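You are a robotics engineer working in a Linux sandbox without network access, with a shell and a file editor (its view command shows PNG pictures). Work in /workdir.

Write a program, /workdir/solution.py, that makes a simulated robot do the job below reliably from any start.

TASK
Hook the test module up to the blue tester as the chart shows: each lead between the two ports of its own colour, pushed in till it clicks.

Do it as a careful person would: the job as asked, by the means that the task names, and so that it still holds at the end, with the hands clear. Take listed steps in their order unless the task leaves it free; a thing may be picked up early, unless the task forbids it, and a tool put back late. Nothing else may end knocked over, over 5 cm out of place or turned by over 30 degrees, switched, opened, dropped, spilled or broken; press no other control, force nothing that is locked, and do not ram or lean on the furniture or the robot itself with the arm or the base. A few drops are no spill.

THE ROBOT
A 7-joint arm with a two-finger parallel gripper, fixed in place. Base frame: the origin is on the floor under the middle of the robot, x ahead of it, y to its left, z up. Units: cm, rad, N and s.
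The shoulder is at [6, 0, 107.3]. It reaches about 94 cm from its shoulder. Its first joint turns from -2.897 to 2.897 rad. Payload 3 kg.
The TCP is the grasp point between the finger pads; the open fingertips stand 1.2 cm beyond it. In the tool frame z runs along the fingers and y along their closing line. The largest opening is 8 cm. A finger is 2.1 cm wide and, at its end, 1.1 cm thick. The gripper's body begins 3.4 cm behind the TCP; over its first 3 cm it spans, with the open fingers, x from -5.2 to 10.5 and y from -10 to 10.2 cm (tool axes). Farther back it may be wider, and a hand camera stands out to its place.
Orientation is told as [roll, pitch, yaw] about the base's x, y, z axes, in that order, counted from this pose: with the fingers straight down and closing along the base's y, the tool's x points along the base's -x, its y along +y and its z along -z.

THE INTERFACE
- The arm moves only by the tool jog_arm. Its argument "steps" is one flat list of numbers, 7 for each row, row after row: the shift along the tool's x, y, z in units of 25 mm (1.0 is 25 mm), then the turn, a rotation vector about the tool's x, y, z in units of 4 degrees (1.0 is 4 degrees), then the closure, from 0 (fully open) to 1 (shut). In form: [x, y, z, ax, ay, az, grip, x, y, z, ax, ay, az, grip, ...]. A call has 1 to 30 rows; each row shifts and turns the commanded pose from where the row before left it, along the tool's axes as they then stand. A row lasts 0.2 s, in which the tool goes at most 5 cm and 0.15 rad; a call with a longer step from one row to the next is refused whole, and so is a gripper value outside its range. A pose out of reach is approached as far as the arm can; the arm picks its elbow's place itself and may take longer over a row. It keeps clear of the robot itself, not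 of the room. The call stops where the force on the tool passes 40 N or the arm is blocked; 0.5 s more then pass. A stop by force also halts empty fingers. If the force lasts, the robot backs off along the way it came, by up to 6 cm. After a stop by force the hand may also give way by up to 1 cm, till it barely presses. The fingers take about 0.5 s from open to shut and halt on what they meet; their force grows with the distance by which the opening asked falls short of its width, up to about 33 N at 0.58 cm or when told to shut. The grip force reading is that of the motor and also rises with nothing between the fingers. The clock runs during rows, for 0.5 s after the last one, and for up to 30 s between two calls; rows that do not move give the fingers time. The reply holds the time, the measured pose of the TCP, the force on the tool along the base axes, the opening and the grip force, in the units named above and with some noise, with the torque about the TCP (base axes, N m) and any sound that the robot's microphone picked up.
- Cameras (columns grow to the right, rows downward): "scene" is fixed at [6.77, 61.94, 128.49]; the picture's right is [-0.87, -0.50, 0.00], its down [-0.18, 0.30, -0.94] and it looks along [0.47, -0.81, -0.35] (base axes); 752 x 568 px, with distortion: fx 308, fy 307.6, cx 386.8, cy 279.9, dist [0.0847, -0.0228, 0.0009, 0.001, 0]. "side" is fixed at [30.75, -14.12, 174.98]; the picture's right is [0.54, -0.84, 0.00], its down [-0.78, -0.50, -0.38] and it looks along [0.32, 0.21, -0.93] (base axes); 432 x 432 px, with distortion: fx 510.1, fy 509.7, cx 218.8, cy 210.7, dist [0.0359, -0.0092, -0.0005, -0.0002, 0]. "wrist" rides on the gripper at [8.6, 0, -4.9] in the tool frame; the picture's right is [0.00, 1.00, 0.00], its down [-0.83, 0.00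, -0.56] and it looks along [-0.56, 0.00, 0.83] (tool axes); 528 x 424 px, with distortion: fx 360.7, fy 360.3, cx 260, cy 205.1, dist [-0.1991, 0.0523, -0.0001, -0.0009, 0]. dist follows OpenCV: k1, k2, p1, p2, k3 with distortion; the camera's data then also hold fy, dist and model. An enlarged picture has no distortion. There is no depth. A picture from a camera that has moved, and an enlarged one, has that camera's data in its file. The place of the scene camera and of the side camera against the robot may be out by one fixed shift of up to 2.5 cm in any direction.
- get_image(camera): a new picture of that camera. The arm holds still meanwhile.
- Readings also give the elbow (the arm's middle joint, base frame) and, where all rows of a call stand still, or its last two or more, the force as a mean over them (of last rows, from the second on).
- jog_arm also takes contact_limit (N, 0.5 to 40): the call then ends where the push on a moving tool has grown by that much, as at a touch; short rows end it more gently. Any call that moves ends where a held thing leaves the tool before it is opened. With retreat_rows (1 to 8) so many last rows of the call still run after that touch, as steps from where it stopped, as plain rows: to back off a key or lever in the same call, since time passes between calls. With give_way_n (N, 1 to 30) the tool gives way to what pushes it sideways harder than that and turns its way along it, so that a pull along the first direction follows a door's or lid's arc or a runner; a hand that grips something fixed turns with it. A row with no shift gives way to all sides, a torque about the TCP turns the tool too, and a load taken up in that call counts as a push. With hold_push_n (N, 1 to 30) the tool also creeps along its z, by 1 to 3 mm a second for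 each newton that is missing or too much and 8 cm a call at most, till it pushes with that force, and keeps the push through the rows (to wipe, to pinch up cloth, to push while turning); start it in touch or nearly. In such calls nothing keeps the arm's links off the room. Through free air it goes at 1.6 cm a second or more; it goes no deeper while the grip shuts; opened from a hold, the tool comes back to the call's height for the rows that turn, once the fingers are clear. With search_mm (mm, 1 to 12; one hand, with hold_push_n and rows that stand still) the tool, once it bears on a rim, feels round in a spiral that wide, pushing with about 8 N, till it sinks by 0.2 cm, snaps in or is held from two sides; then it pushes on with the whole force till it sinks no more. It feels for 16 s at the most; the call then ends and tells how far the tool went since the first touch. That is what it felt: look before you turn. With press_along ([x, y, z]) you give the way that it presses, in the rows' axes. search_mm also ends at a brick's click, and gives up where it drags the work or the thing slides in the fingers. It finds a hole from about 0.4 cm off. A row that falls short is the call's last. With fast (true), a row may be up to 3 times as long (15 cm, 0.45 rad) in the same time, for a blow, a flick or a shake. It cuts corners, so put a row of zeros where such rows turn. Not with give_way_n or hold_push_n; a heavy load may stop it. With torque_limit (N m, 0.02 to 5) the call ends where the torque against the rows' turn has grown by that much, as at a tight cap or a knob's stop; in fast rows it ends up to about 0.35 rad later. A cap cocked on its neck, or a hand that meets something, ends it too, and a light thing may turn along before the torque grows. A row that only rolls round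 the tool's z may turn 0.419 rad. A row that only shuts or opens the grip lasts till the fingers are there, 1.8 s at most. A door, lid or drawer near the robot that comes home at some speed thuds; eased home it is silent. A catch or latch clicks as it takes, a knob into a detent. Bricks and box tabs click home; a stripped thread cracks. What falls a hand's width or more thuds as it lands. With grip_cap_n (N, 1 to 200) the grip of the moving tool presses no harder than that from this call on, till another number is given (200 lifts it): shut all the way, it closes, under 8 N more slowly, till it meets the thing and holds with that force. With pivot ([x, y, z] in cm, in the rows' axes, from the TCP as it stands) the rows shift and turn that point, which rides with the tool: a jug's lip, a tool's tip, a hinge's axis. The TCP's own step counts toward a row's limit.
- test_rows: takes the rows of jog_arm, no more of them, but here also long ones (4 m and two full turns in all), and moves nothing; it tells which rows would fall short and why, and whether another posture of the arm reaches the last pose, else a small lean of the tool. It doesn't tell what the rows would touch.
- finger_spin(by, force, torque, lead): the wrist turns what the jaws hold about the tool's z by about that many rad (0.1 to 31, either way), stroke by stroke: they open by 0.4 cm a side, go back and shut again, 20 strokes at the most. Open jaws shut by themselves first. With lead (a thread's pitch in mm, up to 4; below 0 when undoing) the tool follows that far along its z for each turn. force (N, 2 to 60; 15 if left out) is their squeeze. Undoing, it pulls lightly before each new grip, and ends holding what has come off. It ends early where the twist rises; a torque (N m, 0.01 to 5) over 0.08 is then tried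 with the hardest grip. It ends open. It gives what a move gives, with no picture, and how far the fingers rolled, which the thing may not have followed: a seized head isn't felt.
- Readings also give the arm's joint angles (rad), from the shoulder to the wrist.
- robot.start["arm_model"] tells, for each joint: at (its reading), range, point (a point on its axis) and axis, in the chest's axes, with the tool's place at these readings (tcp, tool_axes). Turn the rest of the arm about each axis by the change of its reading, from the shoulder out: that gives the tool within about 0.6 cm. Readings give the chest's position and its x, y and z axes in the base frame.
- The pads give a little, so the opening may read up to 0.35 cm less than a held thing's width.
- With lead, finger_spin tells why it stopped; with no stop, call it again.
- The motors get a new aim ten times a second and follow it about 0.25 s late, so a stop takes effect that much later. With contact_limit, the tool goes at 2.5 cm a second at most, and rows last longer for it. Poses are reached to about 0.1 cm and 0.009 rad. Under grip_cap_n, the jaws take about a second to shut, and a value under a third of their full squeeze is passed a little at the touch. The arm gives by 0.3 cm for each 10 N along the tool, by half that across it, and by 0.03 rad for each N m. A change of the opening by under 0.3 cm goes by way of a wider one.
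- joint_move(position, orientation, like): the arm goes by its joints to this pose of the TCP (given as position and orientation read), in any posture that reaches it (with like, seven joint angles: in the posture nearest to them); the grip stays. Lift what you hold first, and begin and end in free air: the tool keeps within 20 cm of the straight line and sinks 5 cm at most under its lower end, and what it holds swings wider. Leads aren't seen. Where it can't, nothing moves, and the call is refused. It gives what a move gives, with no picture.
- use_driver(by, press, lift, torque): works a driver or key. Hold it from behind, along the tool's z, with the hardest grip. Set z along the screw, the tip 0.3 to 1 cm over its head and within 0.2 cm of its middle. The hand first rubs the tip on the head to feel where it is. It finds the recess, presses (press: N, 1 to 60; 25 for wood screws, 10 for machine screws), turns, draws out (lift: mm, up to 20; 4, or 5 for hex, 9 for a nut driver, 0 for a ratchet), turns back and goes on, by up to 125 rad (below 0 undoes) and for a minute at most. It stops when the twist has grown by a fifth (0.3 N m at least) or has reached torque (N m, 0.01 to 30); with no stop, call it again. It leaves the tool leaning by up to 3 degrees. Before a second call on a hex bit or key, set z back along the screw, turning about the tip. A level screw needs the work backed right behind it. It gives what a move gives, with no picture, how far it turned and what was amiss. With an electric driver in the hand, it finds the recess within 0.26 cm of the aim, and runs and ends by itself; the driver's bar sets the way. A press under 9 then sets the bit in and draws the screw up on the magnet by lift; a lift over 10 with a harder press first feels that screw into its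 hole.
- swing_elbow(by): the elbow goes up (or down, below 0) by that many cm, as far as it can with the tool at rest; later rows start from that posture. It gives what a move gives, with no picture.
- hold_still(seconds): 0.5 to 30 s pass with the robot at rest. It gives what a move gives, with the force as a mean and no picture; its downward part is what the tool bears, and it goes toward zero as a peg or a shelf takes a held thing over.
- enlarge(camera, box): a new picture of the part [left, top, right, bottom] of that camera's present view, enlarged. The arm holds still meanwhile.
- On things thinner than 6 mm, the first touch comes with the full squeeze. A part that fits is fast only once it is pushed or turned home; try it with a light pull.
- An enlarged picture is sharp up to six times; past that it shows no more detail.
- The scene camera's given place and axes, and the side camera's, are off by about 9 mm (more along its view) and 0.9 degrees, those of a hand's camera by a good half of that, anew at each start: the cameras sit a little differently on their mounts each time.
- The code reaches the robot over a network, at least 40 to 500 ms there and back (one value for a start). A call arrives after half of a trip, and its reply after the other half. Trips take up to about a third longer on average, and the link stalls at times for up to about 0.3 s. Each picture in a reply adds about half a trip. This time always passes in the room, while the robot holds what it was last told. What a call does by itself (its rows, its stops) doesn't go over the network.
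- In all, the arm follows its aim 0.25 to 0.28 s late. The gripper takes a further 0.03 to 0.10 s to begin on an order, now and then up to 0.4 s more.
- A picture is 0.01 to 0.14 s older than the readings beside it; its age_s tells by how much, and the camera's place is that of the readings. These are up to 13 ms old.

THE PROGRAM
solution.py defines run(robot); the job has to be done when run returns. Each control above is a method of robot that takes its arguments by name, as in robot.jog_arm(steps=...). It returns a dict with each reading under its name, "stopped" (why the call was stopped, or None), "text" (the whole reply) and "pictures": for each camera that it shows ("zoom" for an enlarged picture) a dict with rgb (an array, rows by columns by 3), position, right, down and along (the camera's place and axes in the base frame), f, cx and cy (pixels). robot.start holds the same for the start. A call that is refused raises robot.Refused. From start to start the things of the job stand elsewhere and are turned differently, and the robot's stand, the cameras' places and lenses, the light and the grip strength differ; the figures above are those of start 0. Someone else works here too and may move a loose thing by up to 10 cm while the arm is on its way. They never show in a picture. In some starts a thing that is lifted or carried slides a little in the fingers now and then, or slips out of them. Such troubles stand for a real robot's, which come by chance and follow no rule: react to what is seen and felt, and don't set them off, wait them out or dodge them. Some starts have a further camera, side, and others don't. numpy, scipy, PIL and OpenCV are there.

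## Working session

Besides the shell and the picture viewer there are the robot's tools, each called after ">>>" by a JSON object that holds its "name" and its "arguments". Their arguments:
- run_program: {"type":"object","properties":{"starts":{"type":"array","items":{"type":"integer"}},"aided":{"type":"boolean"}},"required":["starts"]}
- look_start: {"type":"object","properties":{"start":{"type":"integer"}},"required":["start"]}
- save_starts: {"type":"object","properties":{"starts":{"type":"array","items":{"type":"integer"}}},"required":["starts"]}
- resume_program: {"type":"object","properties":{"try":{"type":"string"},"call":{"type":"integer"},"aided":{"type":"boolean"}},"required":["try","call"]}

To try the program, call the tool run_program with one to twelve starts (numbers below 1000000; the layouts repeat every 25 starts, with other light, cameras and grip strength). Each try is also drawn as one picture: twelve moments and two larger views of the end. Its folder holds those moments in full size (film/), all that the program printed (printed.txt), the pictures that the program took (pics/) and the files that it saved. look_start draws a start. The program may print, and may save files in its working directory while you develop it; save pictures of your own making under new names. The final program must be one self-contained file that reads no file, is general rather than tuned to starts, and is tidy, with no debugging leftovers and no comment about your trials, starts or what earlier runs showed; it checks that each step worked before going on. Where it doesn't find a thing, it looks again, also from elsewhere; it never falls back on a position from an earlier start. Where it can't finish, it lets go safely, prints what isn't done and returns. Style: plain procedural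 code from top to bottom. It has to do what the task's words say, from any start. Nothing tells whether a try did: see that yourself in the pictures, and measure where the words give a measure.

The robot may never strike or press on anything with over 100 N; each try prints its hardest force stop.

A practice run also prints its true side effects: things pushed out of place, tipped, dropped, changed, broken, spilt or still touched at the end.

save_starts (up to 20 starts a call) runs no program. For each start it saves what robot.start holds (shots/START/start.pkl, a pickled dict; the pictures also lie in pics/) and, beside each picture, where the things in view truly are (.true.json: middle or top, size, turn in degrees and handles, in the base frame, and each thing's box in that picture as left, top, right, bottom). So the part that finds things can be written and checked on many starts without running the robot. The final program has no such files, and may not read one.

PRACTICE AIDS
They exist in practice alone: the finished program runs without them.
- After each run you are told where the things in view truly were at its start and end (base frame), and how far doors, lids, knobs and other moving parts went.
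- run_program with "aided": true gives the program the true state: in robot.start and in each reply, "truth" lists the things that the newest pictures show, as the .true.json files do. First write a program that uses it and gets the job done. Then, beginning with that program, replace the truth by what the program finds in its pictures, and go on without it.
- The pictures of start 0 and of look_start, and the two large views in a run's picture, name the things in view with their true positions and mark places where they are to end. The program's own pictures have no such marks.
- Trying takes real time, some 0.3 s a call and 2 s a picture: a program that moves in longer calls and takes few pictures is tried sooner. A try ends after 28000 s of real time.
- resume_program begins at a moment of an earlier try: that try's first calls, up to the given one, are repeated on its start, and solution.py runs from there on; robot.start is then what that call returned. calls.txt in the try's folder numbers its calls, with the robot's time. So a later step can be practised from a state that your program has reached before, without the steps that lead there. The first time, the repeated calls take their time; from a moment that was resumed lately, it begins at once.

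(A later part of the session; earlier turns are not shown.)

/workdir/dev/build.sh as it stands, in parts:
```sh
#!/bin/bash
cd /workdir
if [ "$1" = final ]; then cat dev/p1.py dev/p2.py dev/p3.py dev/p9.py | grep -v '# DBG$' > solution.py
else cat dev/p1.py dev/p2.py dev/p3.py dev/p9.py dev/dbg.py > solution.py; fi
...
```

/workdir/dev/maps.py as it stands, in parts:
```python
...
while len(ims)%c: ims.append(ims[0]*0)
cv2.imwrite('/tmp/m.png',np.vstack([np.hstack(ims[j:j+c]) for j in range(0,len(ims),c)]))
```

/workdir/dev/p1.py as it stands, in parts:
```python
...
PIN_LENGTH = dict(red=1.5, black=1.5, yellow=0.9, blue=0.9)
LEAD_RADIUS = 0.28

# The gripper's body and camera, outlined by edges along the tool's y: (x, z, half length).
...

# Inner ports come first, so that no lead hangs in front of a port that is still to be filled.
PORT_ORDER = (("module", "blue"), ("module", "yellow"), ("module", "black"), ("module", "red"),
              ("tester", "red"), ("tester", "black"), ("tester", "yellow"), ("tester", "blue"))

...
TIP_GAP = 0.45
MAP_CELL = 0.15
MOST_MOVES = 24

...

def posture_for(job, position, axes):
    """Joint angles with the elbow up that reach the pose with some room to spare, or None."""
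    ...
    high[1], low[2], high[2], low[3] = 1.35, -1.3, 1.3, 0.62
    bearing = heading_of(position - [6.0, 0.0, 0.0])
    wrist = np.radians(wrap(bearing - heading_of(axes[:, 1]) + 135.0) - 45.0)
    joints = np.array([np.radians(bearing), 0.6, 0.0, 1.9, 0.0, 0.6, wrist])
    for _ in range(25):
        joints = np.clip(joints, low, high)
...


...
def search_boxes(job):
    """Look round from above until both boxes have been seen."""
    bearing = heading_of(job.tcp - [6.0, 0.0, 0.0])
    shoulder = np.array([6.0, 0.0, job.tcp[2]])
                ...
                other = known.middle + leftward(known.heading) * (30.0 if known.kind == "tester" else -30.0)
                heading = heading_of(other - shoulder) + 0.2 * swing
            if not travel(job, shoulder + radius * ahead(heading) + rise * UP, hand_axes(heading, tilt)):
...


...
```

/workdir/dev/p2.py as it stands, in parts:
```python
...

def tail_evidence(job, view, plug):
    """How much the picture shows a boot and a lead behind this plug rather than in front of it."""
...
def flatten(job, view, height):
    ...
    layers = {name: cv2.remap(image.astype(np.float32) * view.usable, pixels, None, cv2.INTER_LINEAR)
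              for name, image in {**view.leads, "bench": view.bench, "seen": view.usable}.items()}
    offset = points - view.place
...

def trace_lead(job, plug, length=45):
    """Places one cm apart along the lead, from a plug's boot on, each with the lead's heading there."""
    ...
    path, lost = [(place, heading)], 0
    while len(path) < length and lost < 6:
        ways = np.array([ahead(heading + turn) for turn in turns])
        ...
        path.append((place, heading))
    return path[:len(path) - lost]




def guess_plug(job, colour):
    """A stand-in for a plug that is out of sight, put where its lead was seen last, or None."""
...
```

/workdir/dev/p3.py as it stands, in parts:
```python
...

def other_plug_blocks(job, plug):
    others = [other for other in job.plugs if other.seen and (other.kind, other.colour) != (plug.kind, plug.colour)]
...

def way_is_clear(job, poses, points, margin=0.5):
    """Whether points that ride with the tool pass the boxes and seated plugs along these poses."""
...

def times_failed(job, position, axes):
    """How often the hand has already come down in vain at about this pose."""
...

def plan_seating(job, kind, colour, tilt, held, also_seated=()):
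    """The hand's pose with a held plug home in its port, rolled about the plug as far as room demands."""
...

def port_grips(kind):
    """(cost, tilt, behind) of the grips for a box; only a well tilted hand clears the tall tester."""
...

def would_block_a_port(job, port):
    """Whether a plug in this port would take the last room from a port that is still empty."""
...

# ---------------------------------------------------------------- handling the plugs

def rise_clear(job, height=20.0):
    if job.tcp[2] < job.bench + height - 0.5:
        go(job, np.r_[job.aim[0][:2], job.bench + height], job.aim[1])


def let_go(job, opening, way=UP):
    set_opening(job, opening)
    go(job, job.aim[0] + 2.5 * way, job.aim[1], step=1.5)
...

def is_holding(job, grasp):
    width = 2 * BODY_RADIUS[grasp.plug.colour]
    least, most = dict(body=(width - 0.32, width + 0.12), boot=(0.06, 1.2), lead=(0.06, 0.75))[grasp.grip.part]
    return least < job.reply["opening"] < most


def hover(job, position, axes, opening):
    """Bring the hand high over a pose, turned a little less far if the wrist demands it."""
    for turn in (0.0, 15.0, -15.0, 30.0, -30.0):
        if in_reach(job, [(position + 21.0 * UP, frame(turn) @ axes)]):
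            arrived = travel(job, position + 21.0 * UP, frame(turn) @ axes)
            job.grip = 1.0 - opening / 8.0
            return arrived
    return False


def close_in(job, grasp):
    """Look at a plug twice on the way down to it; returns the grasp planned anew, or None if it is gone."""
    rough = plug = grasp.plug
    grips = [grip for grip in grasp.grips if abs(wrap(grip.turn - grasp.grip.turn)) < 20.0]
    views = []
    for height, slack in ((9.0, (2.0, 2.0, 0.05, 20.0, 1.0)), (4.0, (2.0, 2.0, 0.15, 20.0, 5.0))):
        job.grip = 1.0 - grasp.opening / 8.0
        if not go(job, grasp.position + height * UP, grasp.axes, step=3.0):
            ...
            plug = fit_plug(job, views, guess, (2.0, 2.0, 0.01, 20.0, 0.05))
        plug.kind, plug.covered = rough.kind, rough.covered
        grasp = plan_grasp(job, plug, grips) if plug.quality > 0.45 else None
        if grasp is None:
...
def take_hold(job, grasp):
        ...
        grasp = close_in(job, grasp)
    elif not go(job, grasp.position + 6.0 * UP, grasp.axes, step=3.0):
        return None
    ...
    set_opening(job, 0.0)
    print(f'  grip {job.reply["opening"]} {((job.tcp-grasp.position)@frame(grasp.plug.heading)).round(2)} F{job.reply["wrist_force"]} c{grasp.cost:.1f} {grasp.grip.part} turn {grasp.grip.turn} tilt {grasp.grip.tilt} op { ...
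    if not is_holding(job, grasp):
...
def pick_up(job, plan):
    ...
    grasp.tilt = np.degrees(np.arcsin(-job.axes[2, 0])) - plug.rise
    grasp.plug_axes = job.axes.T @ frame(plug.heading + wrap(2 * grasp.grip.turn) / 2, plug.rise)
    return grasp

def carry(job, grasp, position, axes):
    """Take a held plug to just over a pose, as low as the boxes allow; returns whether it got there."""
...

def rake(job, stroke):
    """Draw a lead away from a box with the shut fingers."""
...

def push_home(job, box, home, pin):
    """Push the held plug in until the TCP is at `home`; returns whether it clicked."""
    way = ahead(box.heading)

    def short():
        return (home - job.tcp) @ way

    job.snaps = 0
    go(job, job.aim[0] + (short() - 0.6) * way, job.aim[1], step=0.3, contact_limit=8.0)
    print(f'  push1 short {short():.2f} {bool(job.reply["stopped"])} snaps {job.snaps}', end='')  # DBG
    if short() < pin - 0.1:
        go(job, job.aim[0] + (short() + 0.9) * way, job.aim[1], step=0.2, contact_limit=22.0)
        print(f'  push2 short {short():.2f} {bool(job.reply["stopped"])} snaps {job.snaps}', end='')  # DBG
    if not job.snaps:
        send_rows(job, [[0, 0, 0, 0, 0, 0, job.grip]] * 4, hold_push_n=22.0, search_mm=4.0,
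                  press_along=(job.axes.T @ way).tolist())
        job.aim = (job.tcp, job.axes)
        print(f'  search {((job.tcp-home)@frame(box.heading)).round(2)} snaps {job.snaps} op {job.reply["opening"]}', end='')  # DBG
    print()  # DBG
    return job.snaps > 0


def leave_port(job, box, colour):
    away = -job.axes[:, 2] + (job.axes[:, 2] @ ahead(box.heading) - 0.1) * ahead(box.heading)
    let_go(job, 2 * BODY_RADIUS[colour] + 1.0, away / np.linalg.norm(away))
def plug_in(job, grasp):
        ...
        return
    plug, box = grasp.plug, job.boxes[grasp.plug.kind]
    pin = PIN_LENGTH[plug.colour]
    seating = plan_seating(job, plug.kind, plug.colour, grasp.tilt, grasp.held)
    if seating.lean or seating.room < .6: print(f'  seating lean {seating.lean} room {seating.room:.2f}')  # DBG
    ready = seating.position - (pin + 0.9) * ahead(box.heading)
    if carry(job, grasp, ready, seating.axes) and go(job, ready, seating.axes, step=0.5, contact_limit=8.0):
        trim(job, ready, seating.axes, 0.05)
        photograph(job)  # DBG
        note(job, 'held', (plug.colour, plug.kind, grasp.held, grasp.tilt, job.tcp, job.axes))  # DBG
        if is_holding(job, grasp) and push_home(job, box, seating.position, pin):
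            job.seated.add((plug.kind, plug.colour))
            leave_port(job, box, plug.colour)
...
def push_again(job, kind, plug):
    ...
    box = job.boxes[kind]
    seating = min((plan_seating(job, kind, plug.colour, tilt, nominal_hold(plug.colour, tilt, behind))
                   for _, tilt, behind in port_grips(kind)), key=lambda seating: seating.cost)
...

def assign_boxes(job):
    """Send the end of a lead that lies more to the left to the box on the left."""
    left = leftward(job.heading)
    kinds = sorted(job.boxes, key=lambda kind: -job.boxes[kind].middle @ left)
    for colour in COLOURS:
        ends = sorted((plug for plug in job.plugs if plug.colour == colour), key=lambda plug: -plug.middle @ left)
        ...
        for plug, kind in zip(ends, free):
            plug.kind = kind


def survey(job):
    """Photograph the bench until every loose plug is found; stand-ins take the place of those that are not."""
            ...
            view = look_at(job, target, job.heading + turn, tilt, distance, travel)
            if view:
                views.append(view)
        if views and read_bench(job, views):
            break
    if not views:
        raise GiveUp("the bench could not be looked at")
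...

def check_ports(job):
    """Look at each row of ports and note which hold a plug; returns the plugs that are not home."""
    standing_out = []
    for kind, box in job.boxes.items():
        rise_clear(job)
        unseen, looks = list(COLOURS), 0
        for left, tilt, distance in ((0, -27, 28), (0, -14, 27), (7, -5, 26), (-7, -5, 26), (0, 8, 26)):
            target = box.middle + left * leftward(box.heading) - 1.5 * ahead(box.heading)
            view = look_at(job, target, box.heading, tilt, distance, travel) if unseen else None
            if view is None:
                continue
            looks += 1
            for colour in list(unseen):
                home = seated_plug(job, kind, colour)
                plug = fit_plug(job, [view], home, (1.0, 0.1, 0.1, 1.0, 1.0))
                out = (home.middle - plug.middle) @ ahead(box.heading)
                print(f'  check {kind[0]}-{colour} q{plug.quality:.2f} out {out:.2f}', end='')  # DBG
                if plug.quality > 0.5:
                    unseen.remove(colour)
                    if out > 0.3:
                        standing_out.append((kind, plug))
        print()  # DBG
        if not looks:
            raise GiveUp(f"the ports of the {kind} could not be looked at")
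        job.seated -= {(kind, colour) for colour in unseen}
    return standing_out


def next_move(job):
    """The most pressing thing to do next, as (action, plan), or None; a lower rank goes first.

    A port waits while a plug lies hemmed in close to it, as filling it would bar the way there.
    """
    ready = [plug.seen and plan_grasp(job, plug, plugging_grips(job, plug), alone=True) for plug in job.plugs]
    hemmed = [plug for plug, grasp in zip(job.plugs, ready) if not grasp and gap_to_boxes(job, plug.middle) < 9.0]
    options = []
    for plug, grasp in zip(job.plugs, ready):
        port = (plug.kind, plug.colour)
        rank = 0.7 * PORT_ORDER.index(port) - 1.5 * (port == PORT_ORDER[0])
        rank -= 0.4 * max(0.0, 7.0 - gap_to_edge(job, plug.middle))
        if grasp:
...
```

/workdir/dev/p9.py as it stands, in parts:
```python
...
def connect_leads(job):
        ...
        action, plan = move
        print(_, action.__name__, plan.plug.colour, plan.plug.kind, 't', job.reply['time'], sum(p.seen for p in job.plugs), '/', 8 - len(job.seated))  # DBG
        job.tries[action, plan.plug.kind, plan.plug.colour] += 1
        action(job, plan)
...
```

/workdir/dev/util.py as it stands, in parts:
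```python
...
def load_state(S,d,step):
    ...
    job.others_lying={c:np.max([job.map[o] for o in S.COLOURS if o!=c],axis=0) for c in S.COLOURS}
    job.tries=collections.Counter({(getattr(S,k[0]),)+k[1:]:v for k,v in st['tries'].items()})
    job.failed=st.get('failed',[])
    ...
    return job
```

```bash
cd /workdir && cp dev/p3.py dev/p3_run012.py && cp dev/p1.py dev/p1_run012.py && cp dev/p2.py dev/p2_run012.py && python - <<'E'
import re
p=open('dev/p1.py').read()
p=p.replace('''LEAD_RADIUS = 0.28
''','''LEAD_RADIUS = dict(red=0.28, black=0.28, yellow=0.19, blue=0.19)
LEAD_LENGTH = 54.0
''')
p=p.replace('''# Inner ports come first, so that no lead hangs in front of a port that is still to be filled.''','''# Inner ports come first, so that no plug has to be carried round a lead that already hangs from a port.''')
p=p.replace('("tester", "yellow"), ("tester", "blue"))','("tester", "blue"), ("tester", "yellow"))')
p=p.replace('''MAP_CELL = 0.15
MOST_MOVES = 24''','''# A lead that runs along a box can be gripped once it lies this far from it.
GRIP_GAP = 7.8
MAP_CELL = 0.15
MOST_MOVES = 26''')
p=p.replace('''def posture_for(job, position, axes):''','''def bearing_of(position):
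    """The heading of a place as seen from the shoulder."""
    return heading_of(position - [6.0, 0.0, 0.0])


def wrist_angle(position, axes):
    """Roughly where the last joint stands in this pose, in degrees."""
    return wrap(bearing_of(position) - heading_of(axes[:, 1]) + 135.0) - 45.0


def posture_for(job, position, axes):''')
p=p.replace('''    bearing = heading_of(position - [6.0, 0.0, 0.0])
    wrist = np.radians(wrap(bearing - heading_of(axes[:, 1]) + 135.0) - 45.0)
    joints = np.array([np.radians(bearing), 0.6, 0.0, 1.9, 0.0, 0.6, wrist])
''','''    joints = np.array([np.radians(bearing_of(position)), 0.6, 0.0, 1.9, 0.0, 0.6, np.radians(wrist_angle(position, axes))])
''')
p=p.replace("bearing = heading_of(job.tcp - [6.0, 0.0, 0.0])","bearing = bearing_of(job.tcp)")
p=p.replace("heading = heading_of(other - shoulder) + 0.2 * swing","heading = bearing_of(other) + 0.2 * swing")
open('dev/p1.py','w').write(p)

p=open('dev/p2.py').read()
p=p.replace('''    return path[:len(path) - lost]




def guess''','''    return path[:len(path) - lost]


def guess''')
p=p.replace('''def tail_evidence(job, view, plug):''','''def port_is_empty(job, view, port):
    """Whether the picture shows the bench where the rear of a plug in this port would be."""
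    body = [[x, y, 0.0] for x in (-1.4, -0.9, -0.4) for y in (-0.4, 0.0, 0.4)]
    return sample(view.bench, project(view, job.mount, plug_points(seated_plug(job, *port), body))).mean() > 0.5


def tail_evidence(job, view, plug):''')
p=p.replace("def trace_lead(job, plug, length=45):","def trace_lead(job, plug):").replace("while len(path) < length and lost < 6:","while len(path) < 45 and lost < 6:")
p=p.replace("for name, image in {**view.leads, \"bench\": view.bench, \"seen\": view.usable}.items()}","for name, image in {**view.leads, \"bench\": view.bench, \"seen\": view.usable}.items()}")
open('dev/p2.py','w').write(p.rstrip('\n')+'\n')

p=open('dev/p3.py').read()
def cut(a,b,new):
    global p
    i=p.index(a); j=p.index(b,i) if b else len(p)
    p=p[:i]+new+p[j:]
cut('def other_plug_blocks','def way_is_clear','''def other_plugs(job, plug):
    return [other for other in job.plugs if other.port != plug.port]


def plug_blocks(plugs):
    return [block for plug in plugs if plug.seen for block in body_and_pin(plug)]


''')
cut('def plan_seating','def port_grips','''def plan_seating(job, port, tilt, held):
    """The hand's pose with a held plug home in its port, rolled about the plug as far as room demands."""
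    kind, colour = port
    box = job.boxes[kind]
    middle = seated_plug(job, kind, colour).middle
    blocks = [box_block(other) for other in job.boxes.values() if other is not box]
    blocks += [plug_block(seated_plug(job, *other)) for other in job.seated - {port}]
    seatings = []
    for lean in range(-36, 37, 3):
        axes = hand_axes(box.heading, tilt, lean)
        position = middle - axes @ held
        points = position + hand_points(2 * BODY_RADIUS[colour] + 0.6) @ axes.T
        room = min(clearance(points, blocks), clearance(points, [box_block(box)]) + 0.4,
                   points[:, 2].min() - job.bench - 0.3)
        seatings.append(SimpleNamespace(position=position, axes=axes, lean=lean, room=room,
                                        cost=0.02 * abs(lean) + 3.0 * max(0.0, 0.6 - room)))
    return min(seatings, key=lambda seating: seating.cost)


''')
cut('def would_block_a_port','# ---------------------------------------------------------------- handling the plugs','''def make_grip(part, cost, turn, tilt, behind):
    """A way to hold a plug by its "body", "boot" or "lead", `behind` its middle and with the hand at `turn` to it."""
    return SimpleNamespace(part=part, cost=cost, turn=turn, tilt=tilt, behind=behind)


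def plugging_grips(job, plug):
    """Grips with which a plug can be pushed home."""
    grips = []
    for cost, tilt, behind in port_grips(plug.port[0]):
        seating = plan_seating(job, plug.port, tilt, nominal_hold(plug.colour, tilt, behind))
        cost += seating.cost + 3.0 * (posture_for(job, seating.position, seating.axes) is None)
        grips += [make_grip("body", cost + 0.07 * abs(turn), turn, tilt, behind) for turn in (0, -8, 8, -16, 16)]
    least = min(grip.cost for grip in grips)
    for grip in grips:
        grip.cost -= least
    return [grip for grip in grips if grip.cost < 1.8]


def shifting_grips(job, plug):
    """Grips that are good enough to lay a plug down somewhere else.

    Shutting the fingers turns a plug or bends a lead, so the hand may stand well askew to keep off a box.
    """
    places = [index for index in range(3, min(len(plug.lead), 26), 2)
              if all(np.linalg.norm(plug.lead[index][0] - port) > 15.0 for port in ports_in_use(job, plug.colour))]
    grips = []
    for turn, flip, tilt in itertools.product((0, -15, 15, -30, 30, -45, 45, -60, 60), (0, 180), (4.0, 17.0, 27.0)):
        cost = 0.015 * tilt + flip / 400
        grips += [make_grip("lead", 1.6 * cost + 0.0002 * turn ** 2 + 0.9 + 0.1 * index, turn + flip, tilt,
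                            BODY_LENGTH / 2 + BOOT_LENGTH + index) for index in places]
        cost += 0.0007 * turn ** 2
        if plug.seen and abs(turn) < 50:
            grips.append(make_grip("body", cost, turn + flip, tilt, 0.0))
        if plug.seen and abs(turn) < 20:
            grips += [make_grip("body", cost + 0.25, turn + flip, tilt, behind) for behind in (0.8, -0.8)]
            grips += [make_grip("boot", cost + 1.0, turn + flip, tilt, 3.4)] * (tilt < 20)
    return grips


def lead_beyond(plug, behind):
    """The traced lead from this far behind the plug's middle on."""
    return plug.lead[max(0, round(behind - BODY_LENGTH / 2 - BOOT_LENGTH)):]


def try_grip(job, plug, grip, spare, fixed, loose):
    """The grasp that a grip gives with `spare` room between the fingers, with its cost; None if it does not fit."""
    radius = dict(body=BODY_RADIUS[plug.colour], boot=0.5, lead=0.45)[grip.part]
    skew = wrap(2 * grip.turn) / 2
    opening = round(2 * radius / np.cos(np.radians(skew)) + 2.1 * np.tan(np.radians(abs(skew))) + spare, 1)
    if grip.part == "lead":
        place, heading = lead_beyond(plug, grip.behind)[0]
        position, heading, tips = np.array(place), heading + 180.0, job.bench
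        axes = hand_axes(heading + grip.turn, grip.tilt)
        loose = loose + plug_blocks([plug])
    else:
        position, heading = plug_points(plug, [-grip.behind, 0.0, 0.0]), plug.heading
        tips = max(position[2] - BODY_RADIUS[plug.colour], job.bench) + TIP_GAP - 0.15 * (grip.part == "boot")
        axes = hand_axes(heading + grip.turn, min(grip.tilt + plug.rise * np.cos(np.radians(grip.turn)), 33.0))
    points = hand_points(opening) @ axes.T
    position[2] = tips - points[:, 2].min()
    room = min(clearance(points + position, fixed) - 0.3, clearance(points + position, loose))
    if room < 0:
        return None
    swept = position + np.array([[x, side * y, 1.2] for x in (-1.3, -0.6, 0.0, 0.6, 1.2) for side in (-1, 1)
                                 for y in np.linspace(radius, opening / 2 + 1.2, 8)]) @ axes.T
    under = position + np.array([[x, side * (opening / 2 + y), 1.2] for x in (-0.8, 0.0, 0.6, 1.1) for side in (-1, 1)
                                 for y in (-0.1, 0.3, 0.7, 1.1)]) @ axes.T
    lying = on_map(job, job.others_lying[plug.colour], swept).mean()
    hanging = on_map(job, job.others_hanging[plug.colour], swept).mean()
    cost = (grip.cost + 0.3 * (spare < 1.0) + 0.8 * max(0.0, 0.6 - room) + 2.5 * times_failed(job, position, axes)
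            + (60.0 if grip.part == "lead" or plug.covered else 8.0) * lying + 40.0 * hanging
            + 20.0 * (grip.part == "lead") * on_map(job, job.map[plug.colour], under).mean()
            + 0.2 * max(0.0, 4.0 - gap_to_edge(job, position)) * (grip.part == "lead"))
    return SimpleNamespace(cost=cost, position=position, axes=axes, opening=opening, plug=plug, grip=grip,
                           heading=heading + skew)


def plan_grasp(job, plug, grips, alone=False):
    """The cheapest of these grips that has room, or None; `alone` takes any and ignores other loose plugs."""
    fixed = fixed_blocks(job)
    loose = [] if alone else plug_blocks(other_plugs(job, plug))
    best, unreachable = None, 0
    for grip, spare in itertools.product(sorted(grips, key=lambda grip: grip.cost), (1.8, 0.9)):
        if unreachable > 60 or best and (alone or grip.cost >= best.cost):
            break
        grasp = try_grip(job, plug, grip, spare, fixed, loose)
        if grasp and (best is None or grasp.cost < best.cost):
            if in_reach(job, [(grasp.position + height * UP, grasp.axes) for height in (0.0, 9.0)]):
                best, best.grips = grasp, grips
            else:
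                unreachable += 1
    return best


def wrist_can_turn(grasp, position, axes):
    """Whether the last joint gets from the grasp to this pose the short way round."""
    return abs(wrist_angle(grasp.position, grasp.axes) - wrist_angle(position, axes)) < 175.0


def must_wait(port, other):
    """Whether a port has to be filled after another one."""
    return PORT_ORDER.index(other) < PORT_ORDER.index(port) and (other[0] == port[0] or other == PORT_ORDER[0])


def outward_of(job, port, places):
    """How far places lie to the outer side of a port."""
    box = job.boxes[port[0]]
    outward = leftward(box.heading) * np.sign((box.middle - job.centre) @ leftward(box.heading))
    return (places - port_place(box, port[1])) @ outward


def map_crowding(job, plug):
    """Map of how much it would hinder the other loose plugs to lay this one, or its lead, on each cell."""
    crowding = np.zeros(job.inland.shape, np.float32)
    for other in other_plugs(job, plug):
        first = must_wait(plug.port, other.port)
        layer = np.zeros_like(crowding)
        lead = [place for place, _ in other.lead[:22 if first else 10]]
        for places, radius, weight in ((lead, 2.0, 0.3), (other.zone, 4.6, 0.4), (other.zone, 3.2, 1.0)):
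            for column, row in map_cells(job, places).round().astype(int).tolist():
                cv2.circle(layer, (column, row), round(radius / MAP_CELL), weight, -1)
        crowding += layer * (1.0 if first else 0.5)
    return crowding


def rate_rests(job, grasp):
    """Free places for a held plug as (cost, middle, heading), the best first."""
    plug = grasp.plug
    taken = (job.others_lying[plug.colour] > 0.5) | (job.others_hanging[plug.colour] > 0.5) | (job.inland < 2.0)
    free = cv2.distanceTransform((~taken).astype(np.uint8), cv2.DIST_L2, 5) * MAP_CELL
    crowding = map_crowding(job, plug)
    straight = max(6.0, grasp.grip.behind + 2.0)
    lead = lead_beyond(plug, straight)[:18]
    root = lead[-1][0] if len(lead) > 6 else grasp.position - 16.0 * ahead(plug.lead[-1][1] + 180.0)
    span = np.linalg.norm(lead[0][0] - root) if len(lead) > 6 else 14.0
    spots = map_points(job, BODY_RADIUS[plug.colour])[::8, ::8].reshape(-1, 3)
    spots = spots[(np.linalg.norm(spots - plug.middle, axis=1) < 28.0) & (on_map(job, free, spots) > 1.2)]
    distance = np.linalg.norm(spots - plug.middle, axis=1)
    waits = any(must_wait(plug.port, other) for other in set(PORT_ORDER) - job.seated)
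    inside = np.maximum(0.0, 1.0 - outward_of(job, plug.port, spots)) * waits
    rests = []
    for heading in job.boxes[plug.port[0]].heading + np.arange(-100.0, 101.0, 20.0):
        way = ahead(heading)
        gaps = np.min([on_map(job, free, spots + x * way) for x in (-2.5, -0.7, 1.5)], axis=0)
        tails = spots - straight * way
        back = tails - root
        bend = np.abs(wrap(np.degrees(np.arctan2(back[:, 1], back[:, 0])) - heading))
        pull = np.linalg.norm(back, axis=1) - span
        inland = np.minimum(on_map(job, job.inland, spots), on_map(job, job.inland, tails - 4.0 * way) + 2.0)
        course = [spots + x * way for x in np.arange(2.0, -straight, -2.0)]
        course += [root + share * back for share in np.linspace(1.0, 0.2, 6)]
        costs = (1.0 * np.maximum(0.0, 3.6 - gaps) + 0.08 * np.abs(distance - 5.0) + 0.02 * bend + 0.3 * inside
                 + np.maximum(0.12 * pull, -0.15 * pull) + 0.3 * np.maximum(0.0, 8.0 - inland)
                 + 0.8 * np.sum([on_map(job, crowding, places) for places in course], axis=0))
        possible = gaps > 1.2
        for port in ports_in_use(job, plug.colour):
            possible &= np.linalg.norm(tails - port, axis=1) + straight < LEAD_LENGTH - 2.0
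        rests += [(costs[index], spots[index], heading) for index in np.flatnonzero(possible)]
    return sorted(rests, key=lambda rest: rest[0])


def plan_rest(job, grasp):
    """The hand's poses that lay a plug where it is easy to pick up again, or None.

    A plug that dangles from its lead is let down nose first and drawn straight.
    """
    plug, behind = grasp.plug, grasp.grip.behind
    fixed, loose = fixed_blocks(job), plug_blocks(other_plugs(job, plug))
    _, tilt, next_behind = port_grips(plug.port[0])[0]
    next_hand = hand_points(4.0) - nominal_hold(plug.colour, tilt, next_behind)
    height = np.clip(0.85 * behind, 9.0, 18.0)
    unreachable = 0
    for cost, middle, heading in rate_rests(job, grasp)[:3000]:
        next_axes = hand_axes(heading, tilt)
        next_points = middle + next_hand @ next_axes.T
        if clearance(next_points, fixed) < 1.2 or clearance(next_points * [1, 1, 0], fixed[:2]) < 2.0:
            continue
        position = np.r_[(middle - behind * ahead(heading))[:2], grasp.position[2] + 0.15]
        over = np.r_[(position + max(0.0, behind - 4.5) * ahead(heading))[:2], job.bench + height]
        axes = frame(heading - grasp.heading) @ grasp.axes
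        points = position + hand_points(3.6) @ axes.T
        if (clearance(points, fixed) < 0.6 or clearance(np.vstack([points, next_points]), loose) < 0.1
                or not wrist_can_turn(grasp, position, axes)
                or not way_is_clear(job, [(over, axes), (position, axes)], hand_points(2.0))):
            continue
        if in_reach(job, [(position, axes), (over, axes), (middle + 9.0 * UP, next_axes)]):
            return SimpleNamespace(cost=cost, position=position, over=over, axes=axes, middle=middle, heading=heading)
        unreachable += 1
        if unreachable > 40:
            break
    return None


def plan_plugging(job, plug):
    grasp = plan_grasp(job, plug, plugging_grips(job, plug))
    box = job.boxes[plug.port[0]]
    if grasp is None or not wrist_can_turn(grasp, port_place(box, plug.colour), frame(box.heading)):
        return None
    grasp.cost += 3.0 * plug.covered
    return grasp


def plan_shift(job, plug):
    """The grasp that is best for laying a plug down in a better place, or None."""
    kinds = collections.defaultdict(list)
    for grip in shifting_grips(job, plug):
        kinds[abs(grip.turn) > 90, grip.part == "lead"].append(grip)
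    best = None
    for grasp in sorted(filter(None, (plan_grasp(job, plug, grips) for grips in kinds.values())), key=lambda grasp: grasp.cost):
        rest = plan_rest(job, grasp) if best is None or grasp.cost < best.cost else None
        if rest and (best is None or grasp.cost + 0.3 * rest.cost < best.cost):
            best, best.cost = grasp, grasp.cost + 0.3 * rest.cost
    return best


def rate_strokes(job, plug):
    """Ways to draw a plug's lead off the boxes, as (cost, place, its radius, way, across, length)."""
    fixed = fixed_blocks(job)
    box = min(job.boxes.values(), key=lambda box: clearance(plug.middle[None], [box_block(box)]))
    line = np.vstack([plug_points(plug, [[x, 0.0, 0.0] for x in (2.2, 1.2, 0.2, -0.8, -1.8)]),
                      [place for place, _ in plug.lead[:36]]])
    line[:, 2] = job.bench
    hooks = [(1.0, -2, plug.heading, BODY_RADIUS[plug.colour])] * plug.seen
    hooks += [(0.08 * abs(index - 3), index, plug.lead[index][1], 0.28) for index in range(1, min(len(plug.lead), 30), 2)]
    strokes = []
    for (hook_cost, index, heading, radius), swing in itertools.product(hooks, (0, -30, 30, -60, 60)):
        place, way = line[index + 5], ahead(box.heading + 180.0 + swing)
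        across = leftward(heading) * np.sign(leftward(heading) @ way)
        beyond = np.arange(len(line)) - index - 5
        follows = np.where(beyond < 0, np.maximum(0.3, 1.0 + beyond / 14.0), 1.0 - beyond / 12.0)
        reach = np.arange(-0.25, 14.0, 0.5)
        field = line[:, None] + reach[:, None] * way
        lying = on_map(job, job.others_lying[plug.colour], field) * np.where(beyond < 5, 1.0, 0.3)[:, None]
        for length in (2.5, 4.0, 5.5, 7.5, 10.0):
            if across @ way < 0.6 or gap_to_edge(job, place + length * way) < 7.0:
                break
            gap = clearance((place + length * way)[None], fixed)
            moved = np.where(follows > 0, length * follows, -9.0)[:, None]
            track = [place + x * way + y * np.cross(UP, way) for x in np.arange(-3.0, length, 0.5) for y in (-1.2, 0.0, 1.2)]
            cost = (hook_cost + 0.008 * abs(swing) + 2.0 * (1.0 - across @ way)
                    + 0.9 * max(0.0, GRIP_GAP - gap) + 0.15 * max(0.0, 12.5 - gap)
                    + 0.2 * np.sum(lying * (reach < moved + 0.8)) + 0.08 * np.sum(lying * (reach < moved + 3.2))
                    + 0.5 * on_map(job, job.others_hanging[plug.colour], track).sum())
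            strokes.append((cost, place, radius, way, across, length))
    return box, strokes


def plan_rake(job, plug):
    """A stroke of the shut fingers that draws a plug's lead away from the boxes, or None.

    The hand rights itself on the way, as fingers that lean over a lead would wedge it on the bench.
    """
    fixed, loose = fixed_blocks(job), plug_blocks(job.plugs)
    box, strokes = rate_strokes(job, plug)
    strokes = [(cost + 0.005 * abs(turn) + 0.012 * tilt + 0.7 - gap, place, radius + gap, way, across, length + gap, turn, tilt)
               for cost, place, radius, way, across, length in strokes
               for turn in (0, -30, 30) for tilt in (5.0, 14.0, 23.0, 31.0) for gap in (0.7, 0.2)]
    shut = hand_points(0.0)
    best = None
    for cost, place, offset, way, across, length, turn, tilt in sorted(strokes, key=lambda stroke: stroke[0]):
        if best and cost >= best.cost:
            break
        poses = []
        for distance, steepness in ((0.0, tilt), (min(0.13 * tilt, 3.5, length - 0.1), 5.0), (length, 5.0)):
            axes = hand_axes(box.heading + turn, steepness)
            tips = shut[shut[:, 2] > 1.0] @ axes.T
            low = tips[:, 2].min()
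            position = place + distance * way - (np.max(tips @ across - 0.5 * (tips[:, 2] - low)) + offset) * across
            poses.append((np.r_[position[:2], job.bench + 0.12 - low], axes))
        points = poses[0][0] + shut @ poses[0][1].T
        if clearance(points, fixed) < 0.1 or clearance(points, loose) < 0:
            continue
        cost += 2.0 * times_failed(job, *poses[0])
        cost += 10.0 * on_map(job, job.others_lying[plug.colour], points[shut[:, 2] > 1.0]).mean()
        if (best is None or cost < best.cost) and way_is_clear(job, poses, shut, 0.1) and in_reach(job, poses):
            best = SimpleNamespace(cost=cost, poses=poses, way=way, plug=plug)
    return best


def plan_detour(job, plug, ready, axes):
    """A place out in front of the port by way of which a slack lead is laid in a plain bow, or None."""
    ends = ports_in_use(job, plug.colour) + [other.middle for other in other_plugs(job, plug) if other.colour == plug.colour]
    if not ends or outward_of(job, plug.port, plug.middle) < 9.0:
        return None
    for depth in np.arange(22.0, 5.0, -2.0):
        place = np.r_[(ready - depth * ahead(job.boxes[plug.port[0]].heading))[:2], job.bench + 12.0]
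        if np.linalg.norm(place - ends[0]) < LEAD_LENGTH - 8.0 and gap_to_edge(job, place) > 4.0:
            joints = posture_for(job, place, axes)
            if joints is not None and joints[1] > 0.15:
                return place
    return None


''')
cut('def rise_clear','def let_go','''def rise_clear(job, height=20.0):
    position, axes = np.r_[job.aim[0][:2], job.bench + height], job.aim[1]
    if job.tcp[2] < position[2] - 0.5 and not go(job, position, axes) and job.tcp[2] < position[2] - 4.0:
        travel(job, position, axes)


''')
cut('def is_holding','def close_in','''def is_holding(job, grasp):
    body, lead = 2 * BODY_RADIUS[grasp.plug.colour], 2 * LEAD_RADIUS[grasp.plug.colour]
    least, most = dict(body=(body - 0.32, body + 0.04), boot=(0.06, 0.95), lead=(0.06, lead + 0.1))[grasp.grip.part]
    return least < job.reply["opening"] < most


def hover(job, position, axes, opening):
    """Bring the hand high over a pose.

    It is turned less far if the wrist demands it, and keeps far enough out for the upper arm to
    lean forward, as the arm would else twist into a joint's stop on the way down.
    """
    for out, turn in itertools.product((0.0, 4.0, 8.0, 12.0, 16.0), (0.0, 15.0, -15.0, 30.0, -30.0)):
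        pose = (position + 21.0 * UP + out * ahead(bearing_of(position)), frame(turn) @ axes)
        joints = posture_for(job, *pose)
        if joints is not None and joints[1] > 0.12:
            arrived = travel(job, *pose)
            job.grip = 1.0 - opening / 8.0
            return arrived
    return False


''')
p=p.replace('''        plug.kind, plug.covered = rough.kind, rough.covered
''','''        plug.port, plug.covered, plug.lead = rough.port, rough.covered, rough.lead
''')
p=p.replace("grips = [grip for grip in grasp.grips if abs(wrap(grip.turn - grasp.grip.turn)) < 20.0]","grips = [grip for grip in grasp.grips if abs(wrap(grip.turn - grasp.grip.turn)) < 20.0]")
p=p.replace("elif not go(job, grasp.position + 6.0 * UP, grasp.axes, step=3.0):","elif not follow(job, [(grasp.position + height * UP, grasp.axes) for height in (13.0, 6.0)], step=3.0):")
p=p.replace("grasp.plug_axes = job.axes.T @ frame(plug.heading + wrap(2 * grasp.grip.turn) / 2, plug.rise)","grasp.plug_axes = job.axes.T @ frame(grasp.heading, plug.rise)")
p=p.replace("{grasp.grip.part} turn","{grasp.grip.part}{grasp.grip.behind:.0f} turn")
cut('def carry','def rake','''def carry(job, grasp, over, axes, detour=None):
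    """Take a held plug to a pose in the air, or as much higher as the boxes demand; returns whether it got there."""
    points = hand_points(2.0)
    if grasp.grip.part == "body":
        corners = np.array(list(itertools.product(*zip(*plug_block(grasp.plug)[2:]))))
        points = np.vstack([points, grasp.held + corners @ grasp.plug_axes.T])
    backward = -job.aim[1] @ grasp.plug_axes[:, 0]
    if grasp.plug.covered:
        grasp.plug.covered = False
        drawn_back = job.aim[0] + 5.0 * backward + 0.4 * UP
        if way_is_clear(job, [job.aim, (drawn_back, job.aim[1])], points, 0.2):
            go(job, drawn_back, job.aim[1], step=1.0, contact_limit=4.0)
    for higher, slack in itertools.product((0.0, 2.0, 5.0, 8.0), (1.5, 0.0)):
        poses = [(np.r_[(job.aim[0] + slack * backward)[:2], job.bench + 9.0 + higher], job.aim[1]), (over + higher * UP, axes)]
        if detour is not None:
            poses.insert(1, (detour + 0.5 * higher * UP, axes))
        if way_is_clear(job, poses, points) and way_is_clear(job, [job.aim, poses[0]], points, 0.1):
            break
    arrived = follow(job, poses, step=2.0, contact_limit=4.0)
    if not arrived and (detour is not None or not job.reply["stopped"]) and job.tcp[2] > poses[0][0][2] - 1.0:
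        print('  carry again', job.tcp.round(), str(job.reply["stopped"])[:60])  # DBG
        take_reading(job, job.robot.swing_elbow(by=25.0))
        arrived = follow(job, poses[-1:], step=2.0, contact_limit=4.0)
    print(f'  carry h{higher} {detour is not None} {arrived} {str(job.reply["stopped"])[:60]} {job.reply["opening"]} F{job.reply["wrist_force"]}')  # DBG
    return arrived and is_holding(job, grasp)


def lay_down(job, grasp, rest=None):
    """Lay a held plug on the bench, at a planned place or else where it was picked up."""
    origin = SimpleNamespace(position=grasp.position + 0.15 * UP, over=grasp.position + 7.0 * UP, axes=grasp.axes)
    low = origin.position[2]
    for place in filter(None, (rest, origin)):
        if is_holding(job, grasp) and carry(job, grasp, place.over, place.axes):
            follow(job, [(place.over, place.axes), (place.position, place.axes)], step=0.5, contact_limit=4.0)
            break
    else:
        if job.reply["opening"] > 0.06:
            go(job, np.r_[job.aim[0][:2], low], job.aim[1], step=0.5, contact_limit=4.0)
    let_go(job, job.reply["opening"] + 1.6)


def shift(job, grasp):
    """Move a plug to a place where it can be gripped well."""
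    grasp = pick_up(job, grasp)
    if grasp:
        rest = plan_rest(job, grasp)
        note(job, 'rest', rest)  # DBG
        lay_down(job, grasp, rest)


''')
cut('def push_home','def leave_port','''def push_home(job, box, home, pin):
    """Push the held plug in, little by little, until it clicks; returns whether it did."""
    way = ahead(box.heading)

    def short():
        return (home - job.tcp) @ way

    job.snaps = 0
    go(job, job.aim[0] + (short() - 0.5) * way, job.aim[1], step=0.3, contact_limit=8.0)
    print(f'  push {bool(job.reply["stopped"])} {short():.2f}:{-np.dot(job.reply["wrist_force"], way):.0f}', end='')  # DBG
    while not job.snaps and -1.2 < short() < pin and -np.dot(job.reply["wrist_force"], way) < 20.0:
        if not go(job, job.aim[0] + 0.15 * way, job.aim[1]):
            break
        print(f' {short():.2f}:{-np.dot(job.reply["wrist_force"], way):.0f}', end='')  # DBG
    if not job.snaps:
        send_rows(job, [[0, 0, 0, 0, 0, 0, job.grip]] * 4, hold_push_n=18.0, search_mm=4.0,
                  press_along=(job.axes.T @ way).tolist())
        job.aim = (job.tcp, job.axes)
        print(f'  search {((job.tcp-home)@frame(box.heading)).round(2)} op {job.reply["opening"]}', end='')  # DBG
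    print(' snaps', job.snaps)  # DBG
    return job.snaps > 0


''')
p=p.replace("plug, box = grasp.plug, job.boxes[grasp.plug.kind]","plug, box = grasp.plug, job.boxes[grasp.plug.port[0]]")
p=p.replace("seating = plan_seating(job, plug.kind, plug.colour, grasp.tilt, grasp.held)","seating = plan_seating(job, plug.port, grasp.tilt, grasp.held)")
p=p.replace('''    if carry(job, grasp, ready, seating.axes) and go(job, ready, seating.axes, step=0.5, contact_limit=8.0):''','''    over = np.r_[ready[:2], job.bench + 9.0]
    if (carry(job, grasp, over, seating.axes, plan_detour(job, plug, ready, seating.axes))
            and go(job, ready, seating.axes, step=0.5, contact_limit=6.0)):''')
p=p.replace("(plug.colour, plug.kind, grasp.held","(plug.colour, plug.port[0], grasp.held")
p=p.replace("job.seated.add((plug.kind, plug.colour))","job.seated.add(plug.port)")
p=p.replace("seating = min((plan_seating(job, kind, plug.colour, tilt, nominal_hold(plug.colour, tilt, behind))","seating = min((plan_seating(job, (kind, plug.colour), tilt, nominal_hold(plug.colour, tilt, behind))")
p=p.replace('''            plug.kind = kind
''','''            plug.port = (kind, colour)
''')
p=p.replace('''            if view:
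                views.append(view)
        if views and read_bench(job, views):''','''            if view:
                views.append(view)
                for port in job.seated: port_is_empty(job, view, port) and print('  EMPTY', port)  # DBG
                job.seated = {port for port in job.seated if not port_is_empty(job, view, port)}
        if views and read_bench(job, views):''')
p=p.replace('''    assign_boxes(job)


def check_ports''','''    assign_boxes(job)
    size_up_plugs(job)


def check_ports''')
p=p.replace('''def survey(job):''','''def size_up_plugs(job):
    """Note for each loose plug its lead, whether the boxes leave room to grip it, and the places that this needs."""
    for plug in job.plugs:
        plug.lead = trace_lead(job, plug)
        plug.ready = plug.seen and plan_grasp(job, plug, plugging_grips(job, plug), alone=True) is not None
        plug.zone = [*plug_points(plug, [[x, 0.0, 0.0] for x in (1.7, 0.0, -1.7)]), plug.lead[0][0]]
        if not plug.ready:
            plug.zone += [place for place, _ in plug.lead[1:7]]
            plug.zone += [place - max(0.0, GRIP_GAP - gap_to_boxes(job, place)) * ahead(job.heading) for place in plug.zone]


def survey(job):''')
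cut('def check_ports',None,'''def check_ports(job):
    """Look at each row of ports and note which hold a plug; returns the plugs that are not home."""
    standing_out = []
    for kind, box in job.boxes.items():
        rise_clear(job)
        unseen, looks = list(COLOURS), 0
        for left, tilt, distance in ((0, -27, 28), (0, -14, 27), (7, -5, 26), (-7, -5, 26), (0, 8, 26)):
            target = box.middle + left * leftward(box.heading) - 1.5 * ahead(box.heading)
            view = look_at(job, target, box.heading, tilt, distance, travel) if unseen else None
            if view is None:
                continue
            looks += 1
            for colour in list(unseen):
                home = seated_plug(job, kind, colour)
                plug = fit_plug(job, [view], home, (1.0, 0.1, 0.1, 1.0, 1.0))
                out = (home.middle - plug.middle) @ ahead(box.heading)
                print(f'  check {kind[0]}-{colour} q{plug.quality:.2f} out {out:.2f}', end='')  # DBG
                if port_is_empty(job, view, (kind, colour)):
                    unseen.remove(colour)
                    job.seated.discard((kind, colour))
                elif plug.quality > 0.4:
                    unseen.remove(colour)
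                    if out > 0.3:
                        standing_out.append((kind, plug))
        print()  # DBG
        if not looks:
            raise GiveUp(f"the ports of the {kind} could not be looked at")
    return standing_out


def drag_risk(job, plug, other):
    """From 0 to 1, how likely it is that lifting a plug drags another one, whose lead lies across its own."""
    own = np.array([plug.middle] + [place for place, _ in plug.lead[:24]])
    along = np.arange(0.0, len(own) - 1, 0.2)
    own = np.stack([np.interp(along, range(len(own)), part) for part in own.T], axis=1)
    under = (on_map(job, job.map[other.colour], own) > 0.6) & (on_map(job, job.map[plug.colour], own) < 0.4)
    line = np.array(other.zone[:3] + [place for place, _ in other.lead[:22]])
    gaps = np.linalg.norm((own[:, None] - line)[..., :2], axis=2)
    risks = (1.0 - along / 26.0) * (1.0 - gaps.argmin(1) / 25.0) * under * (gaps.min(1) < 1.2)
    return float(risks.max(initial=0.0)) * (other.colour != plug.colour)


def hinders(job, other, plug):
    """Whether another loose plug, or its lead, lies where the fingers have to work on this one."""
    line = np.array(other.zone[:3] + [place for place, _ in other.lead[:22]])
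    gaps = np.linalg.norm((line[:, None] - plug.zone)[..., :2], axis=2).min(1)
    return gaps[:3].min() < 4.4 or gaps.min() < 3.4 or drag_risk(job, plug, other) > 0.15


def would_be_shut_in(job, other, port):
    """Whether a lead in this port would hang over a loose plug, or bar the way to one that is hard to grip."""
    distance = np.linalg.norm(other.middle - port_place(job.boxes[port[0]], port[1]))
    below = -9.0 < outward_of(job, port, other.middle) < 4.0 and distance < 20.0
    return below or not other.ready and distance < 17.0


def next_move(job):
    """The most pressing thing to do next, as (action, plan), or None; a lower rank goes first.

    A plug goes into its port when its turn has come. If that is awkward, it or a plug in its way is moved first.
    """
    planners = {plug_in: plan_plugging, shift: plan_shift, rake: plan_rake}
    options = []
    for plug in job.plugs:
        earlier = [port for port in PORT_ORDER[:PORT_ORDER.index(plug.port)] if port not in job.seated]
        rank = sum(10.0 if must_wait(plug.port, port) else 0.8 for port in earlier)
        others = other_plugs(job, plug)
        shut_in = [other for other in others if would_be_shut_in(job, other, plug.port)]
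        if plug.ready:
            risk = sum(drag_risk(job, plug, other) for other in others)
            options.append((rank + 6.0 * bool(shut_in) + 6.0 * risk, plug_in, plug))
        in_the_way = shut_in + [other for other in others if hinders(job, other, plug)]
        movers = [(2.0 * plug.ready, plug)] + [(1.5, other) for other in in_the_way]
        movers += [(3.0, second) for other in in_the_way for second in others
                   if second is not other and hinders(job, second, other)]
        for delay, mover in movers:
            options += [(rank + delay, shift, mover), (rank + delay + 0.5 + 2.5 * mover.ready, rake, mover)]
        if gap_to_edge(job, plug.middle) < 2.0:
            options.append((-2.0, shift, plug))
    best, best_rank, planned = None, np.inf, set()
    options = [(rank + 2.0 * job.tries[action, plug.port], action, plug) for rank, action, plug in options]
    for rank, action, plug in sorted(options, key=lambda option: option[0]):
        if rank < best_rank and (action, plug.port) not in planned:
            planned.add((action, plug.port))
            plan = planners[action](job, plug)
            print(f'   opt {action.__name__[:2]} {plug.port[0][0]}-{plug.colour} {rank:.1f}+{plan.cost if plan else np.inf:.1f}', end='')  # DBG
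            if plan and rank + plan.cost < best_rank:
                best, best_rank = (action, plan), rank + plan.cost
    print()  # DBG
    return best
''')
open('dev/p3.py','w').write(p)
p=open('dev/p9.py').read()
p=p.replace("plan.plug.colour, plan.plug.kind, 't'","*plan.plug.port, 't'").replace("job.tries[action, plan.plug.kind, plan.plug.colour] += 1","job.tries[action, plan.plug.port] += 1")
open('dev/p9.py','w').write(p)
p=open('dev/util.py').read()
p=p.replace("job.tries=collections.Counter({(getattr(S,k[0]),)+k[1:]:v for k,v in st['tries'].items()})","job.tries=collections.Counter({(getattr(S,k[0],None),)+k[1:]:v for k,v in st['tries'].items()})")
p=p.replace("    for q in job.plugs: q.seen=getattr(q,'seen',True)\n","    for q in job.plugs: q.seen=getattr(q,'seen',True)\n    S.assign_boxes(job); S.size_up_plugs(job)\n")
open('dev/util.py','w').write(p)
E
grep -n "\.kind" dev/p3.py dev/p2.py | head; dev/build.sh
cat > /tmp/g.py <<'E'
import sys,time; sys.path.insert(0,'dev'); sys.path.insert(0,'/tmp')
from util import *; import sol as S; from sol import *
ims=[]
L=[a.split(':') for a in sys.argv[1:]]
for d,step in L:
    d='runs/'+d.replace('-','_start'); job=load_state(S,d,int(step)); t=time.time()
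    m=next_move(job); im=S.drawmap(job); H,W=job.map['red'].shape
    px=lambda p:(lambda a:(int(W-1-a[0]-60),int(H-1-a[1]-30)))(map_cells(job,p))
    if m:
        a,g=m; print(d[5:],step,a.__name__,g.plug.port,f'{time.time()-t:.1f}s',end=' ')
        ps=[(g.position,g.axes)] if hasattr(g,'position') else []
        if hasattr(g,'grip'): print(g.grip.part,round(g.grip.behind),g.grip.turn,g.grip.tilt,g.opening,end='')
        print()
        if a is shift:
            r=plan_rest(job,g); ps.append((r.position,r.axes)); cv2.arrowedLine(im,px(r.middle-2.8*ahead(r.heading)),px(r.middle+2.8*ahead(r.heading)),(255,0,255),3,tipLength=.3)
        ps+=getattr(g,'poses',[])[::2]
        for k,(p,ax) in enumerate(ps):
            cv2.line(im,px(p-10*ax[:,1]),px(p+10*ax[:,1]),(255,255,0) if k==0 else (200,200,200),1); cv2.line(im,px(p),px(p+8*ax[:,0]),(255,255,0) if k==0 else (200,200,200),1)
        cv2.putText(im,a.__name__,(5,60),0,.8,(255,255,255),2)
    im=cv2.resize(im[:320,30:730],None,fx=.8,fy=.8,interpolation=cv2.INTER_AREA); cv2.putText(im,d[5:]+' '+step+' '+(a.__name__ if m else ''),(5,20),0,.6,(255,255,255),1); ims.append(im)
while len(ims)%3: ims.append(ims[0]*0)
cv2.imwrite('/tmp/m.png',np.vstack([np.hstack(ims[j:j+3]) for j in range(0,len(ims),3)]))
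E
python /tmp/g.py 012-{101,102,104,106,109,110,111,113,115,116,117,119}:0 010-{12,18,24}:0
```

```text
dev/p2.py:23:    return [port_place(box, colour) for box in job.boxes.values() if (box.kind, colour) in job.seated]
dev/p2.py:42:    size = BOX_KINDS[box.kind]
   opt sh m-blue 0.0+5.6   opt ra m-blue 0.5+2.6   opt sh m-yellow 1.5+2.9   opt ra m-yellow 2.0+0.4
012_start101 0 rake ('module', 'yellow') 5.2s 
   opt sh m-blue 0.0+4.6   opt ra m-blue 0.5+5.8   opt sh m-yellow 1.5+1.1   opt sh m-black 1.5+0.1
012_start102 0 shift ('module', 'black') 4.8s body 0 0 4.0 3.8
   opt pl m-blue 0.0+0.3
012_start104 0 plug_in ('module', 'blue') 0.2s body 1 0 20.0 2.6
   opt sh m-blue 0.0+6.3   opt ra m-blue 0.5+4.7   opt sh m-red 1.5+0.8   opt sh m-yellow 1.5+3.6   opt ra m-yellow 2.0+2.0
012_start106 0 shift ('module', 'red') 6.4s body 0 0 4.0 3.8
   opt sh m-blue 0.0+2.8   opt ra m-blue 0.5+0.7
012_start109 0 rake ('module', 'blue') 1.9s 
   opt sh m-blue 0.0+3.9   opt ra m-blue 0.5+2.8   opt sh m-black 1.5+3.2   opt sh m-yellow 1.5+0.7   opt sh m-red 1.5+0.7   opt ra m-black 2.0+5.1
012_start110 0 shift ('module', 'yellow') 10.2s body 0 0 4.0 3.5
   opt sh m-blue 0.0+3.1   opt ra m-blue 0.5+1.2   opt sh m-yellow 1.5+1.6
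012_start111 0 rake ('module', 'blue') 4.1s 
   opt pl m-blue 1.5+1.6   opt sh m-red 1.5+2.9   opt sh m-blue 2.0+1.1   opt ra m-red 2.0+2.7   opt sh m-yellow 3.0+5.7
012_start113 0 shift ('module', 'blue') 6.0s body 0 15 4.0 4.1
   opt pl m-blue 0.0+0.3
012_start115 0 plug_in ('module', 'blue') 0.2s body 1 0 20.0 3.5
   opt sh m-blue 0.0+3.7   opt ra m-blue 0.5+0.8
012_start116 0 rake ('module', 'blue') 2.3s 
   opt sh m-blue 0.0+2.4   opt ra m-blue 0.5+1.9   opt sh m-red 1.5+0.9
012_start117 0 shift ('module', 'red') 3.0s body 0 0 4.0 3.8
   opt sh m-blue 0.0+1.9   opt ra m-blue 0.5+0.6
012_start119 0 rake ('module', 'blue') 3.8s 
   opt pl m-blue 0.0+1.8   opt sh m-yellow 1.5+2.9   opt sh m-red 1.5+0.2
010_start12 0 shift ('module', 'red') 4.9s body 0 0 4.0 3.8
   opt pl m-blue 0.1+1.4
010_start18 0 plug_in ('module', 'blue') 0.2s body 1 -16 30.0 4.2
   opt pl m-blue 0.0+0.9
010_start24 0 plug_in ('module', 'blue') 0.3s body 1 0 20.0 3.5
```

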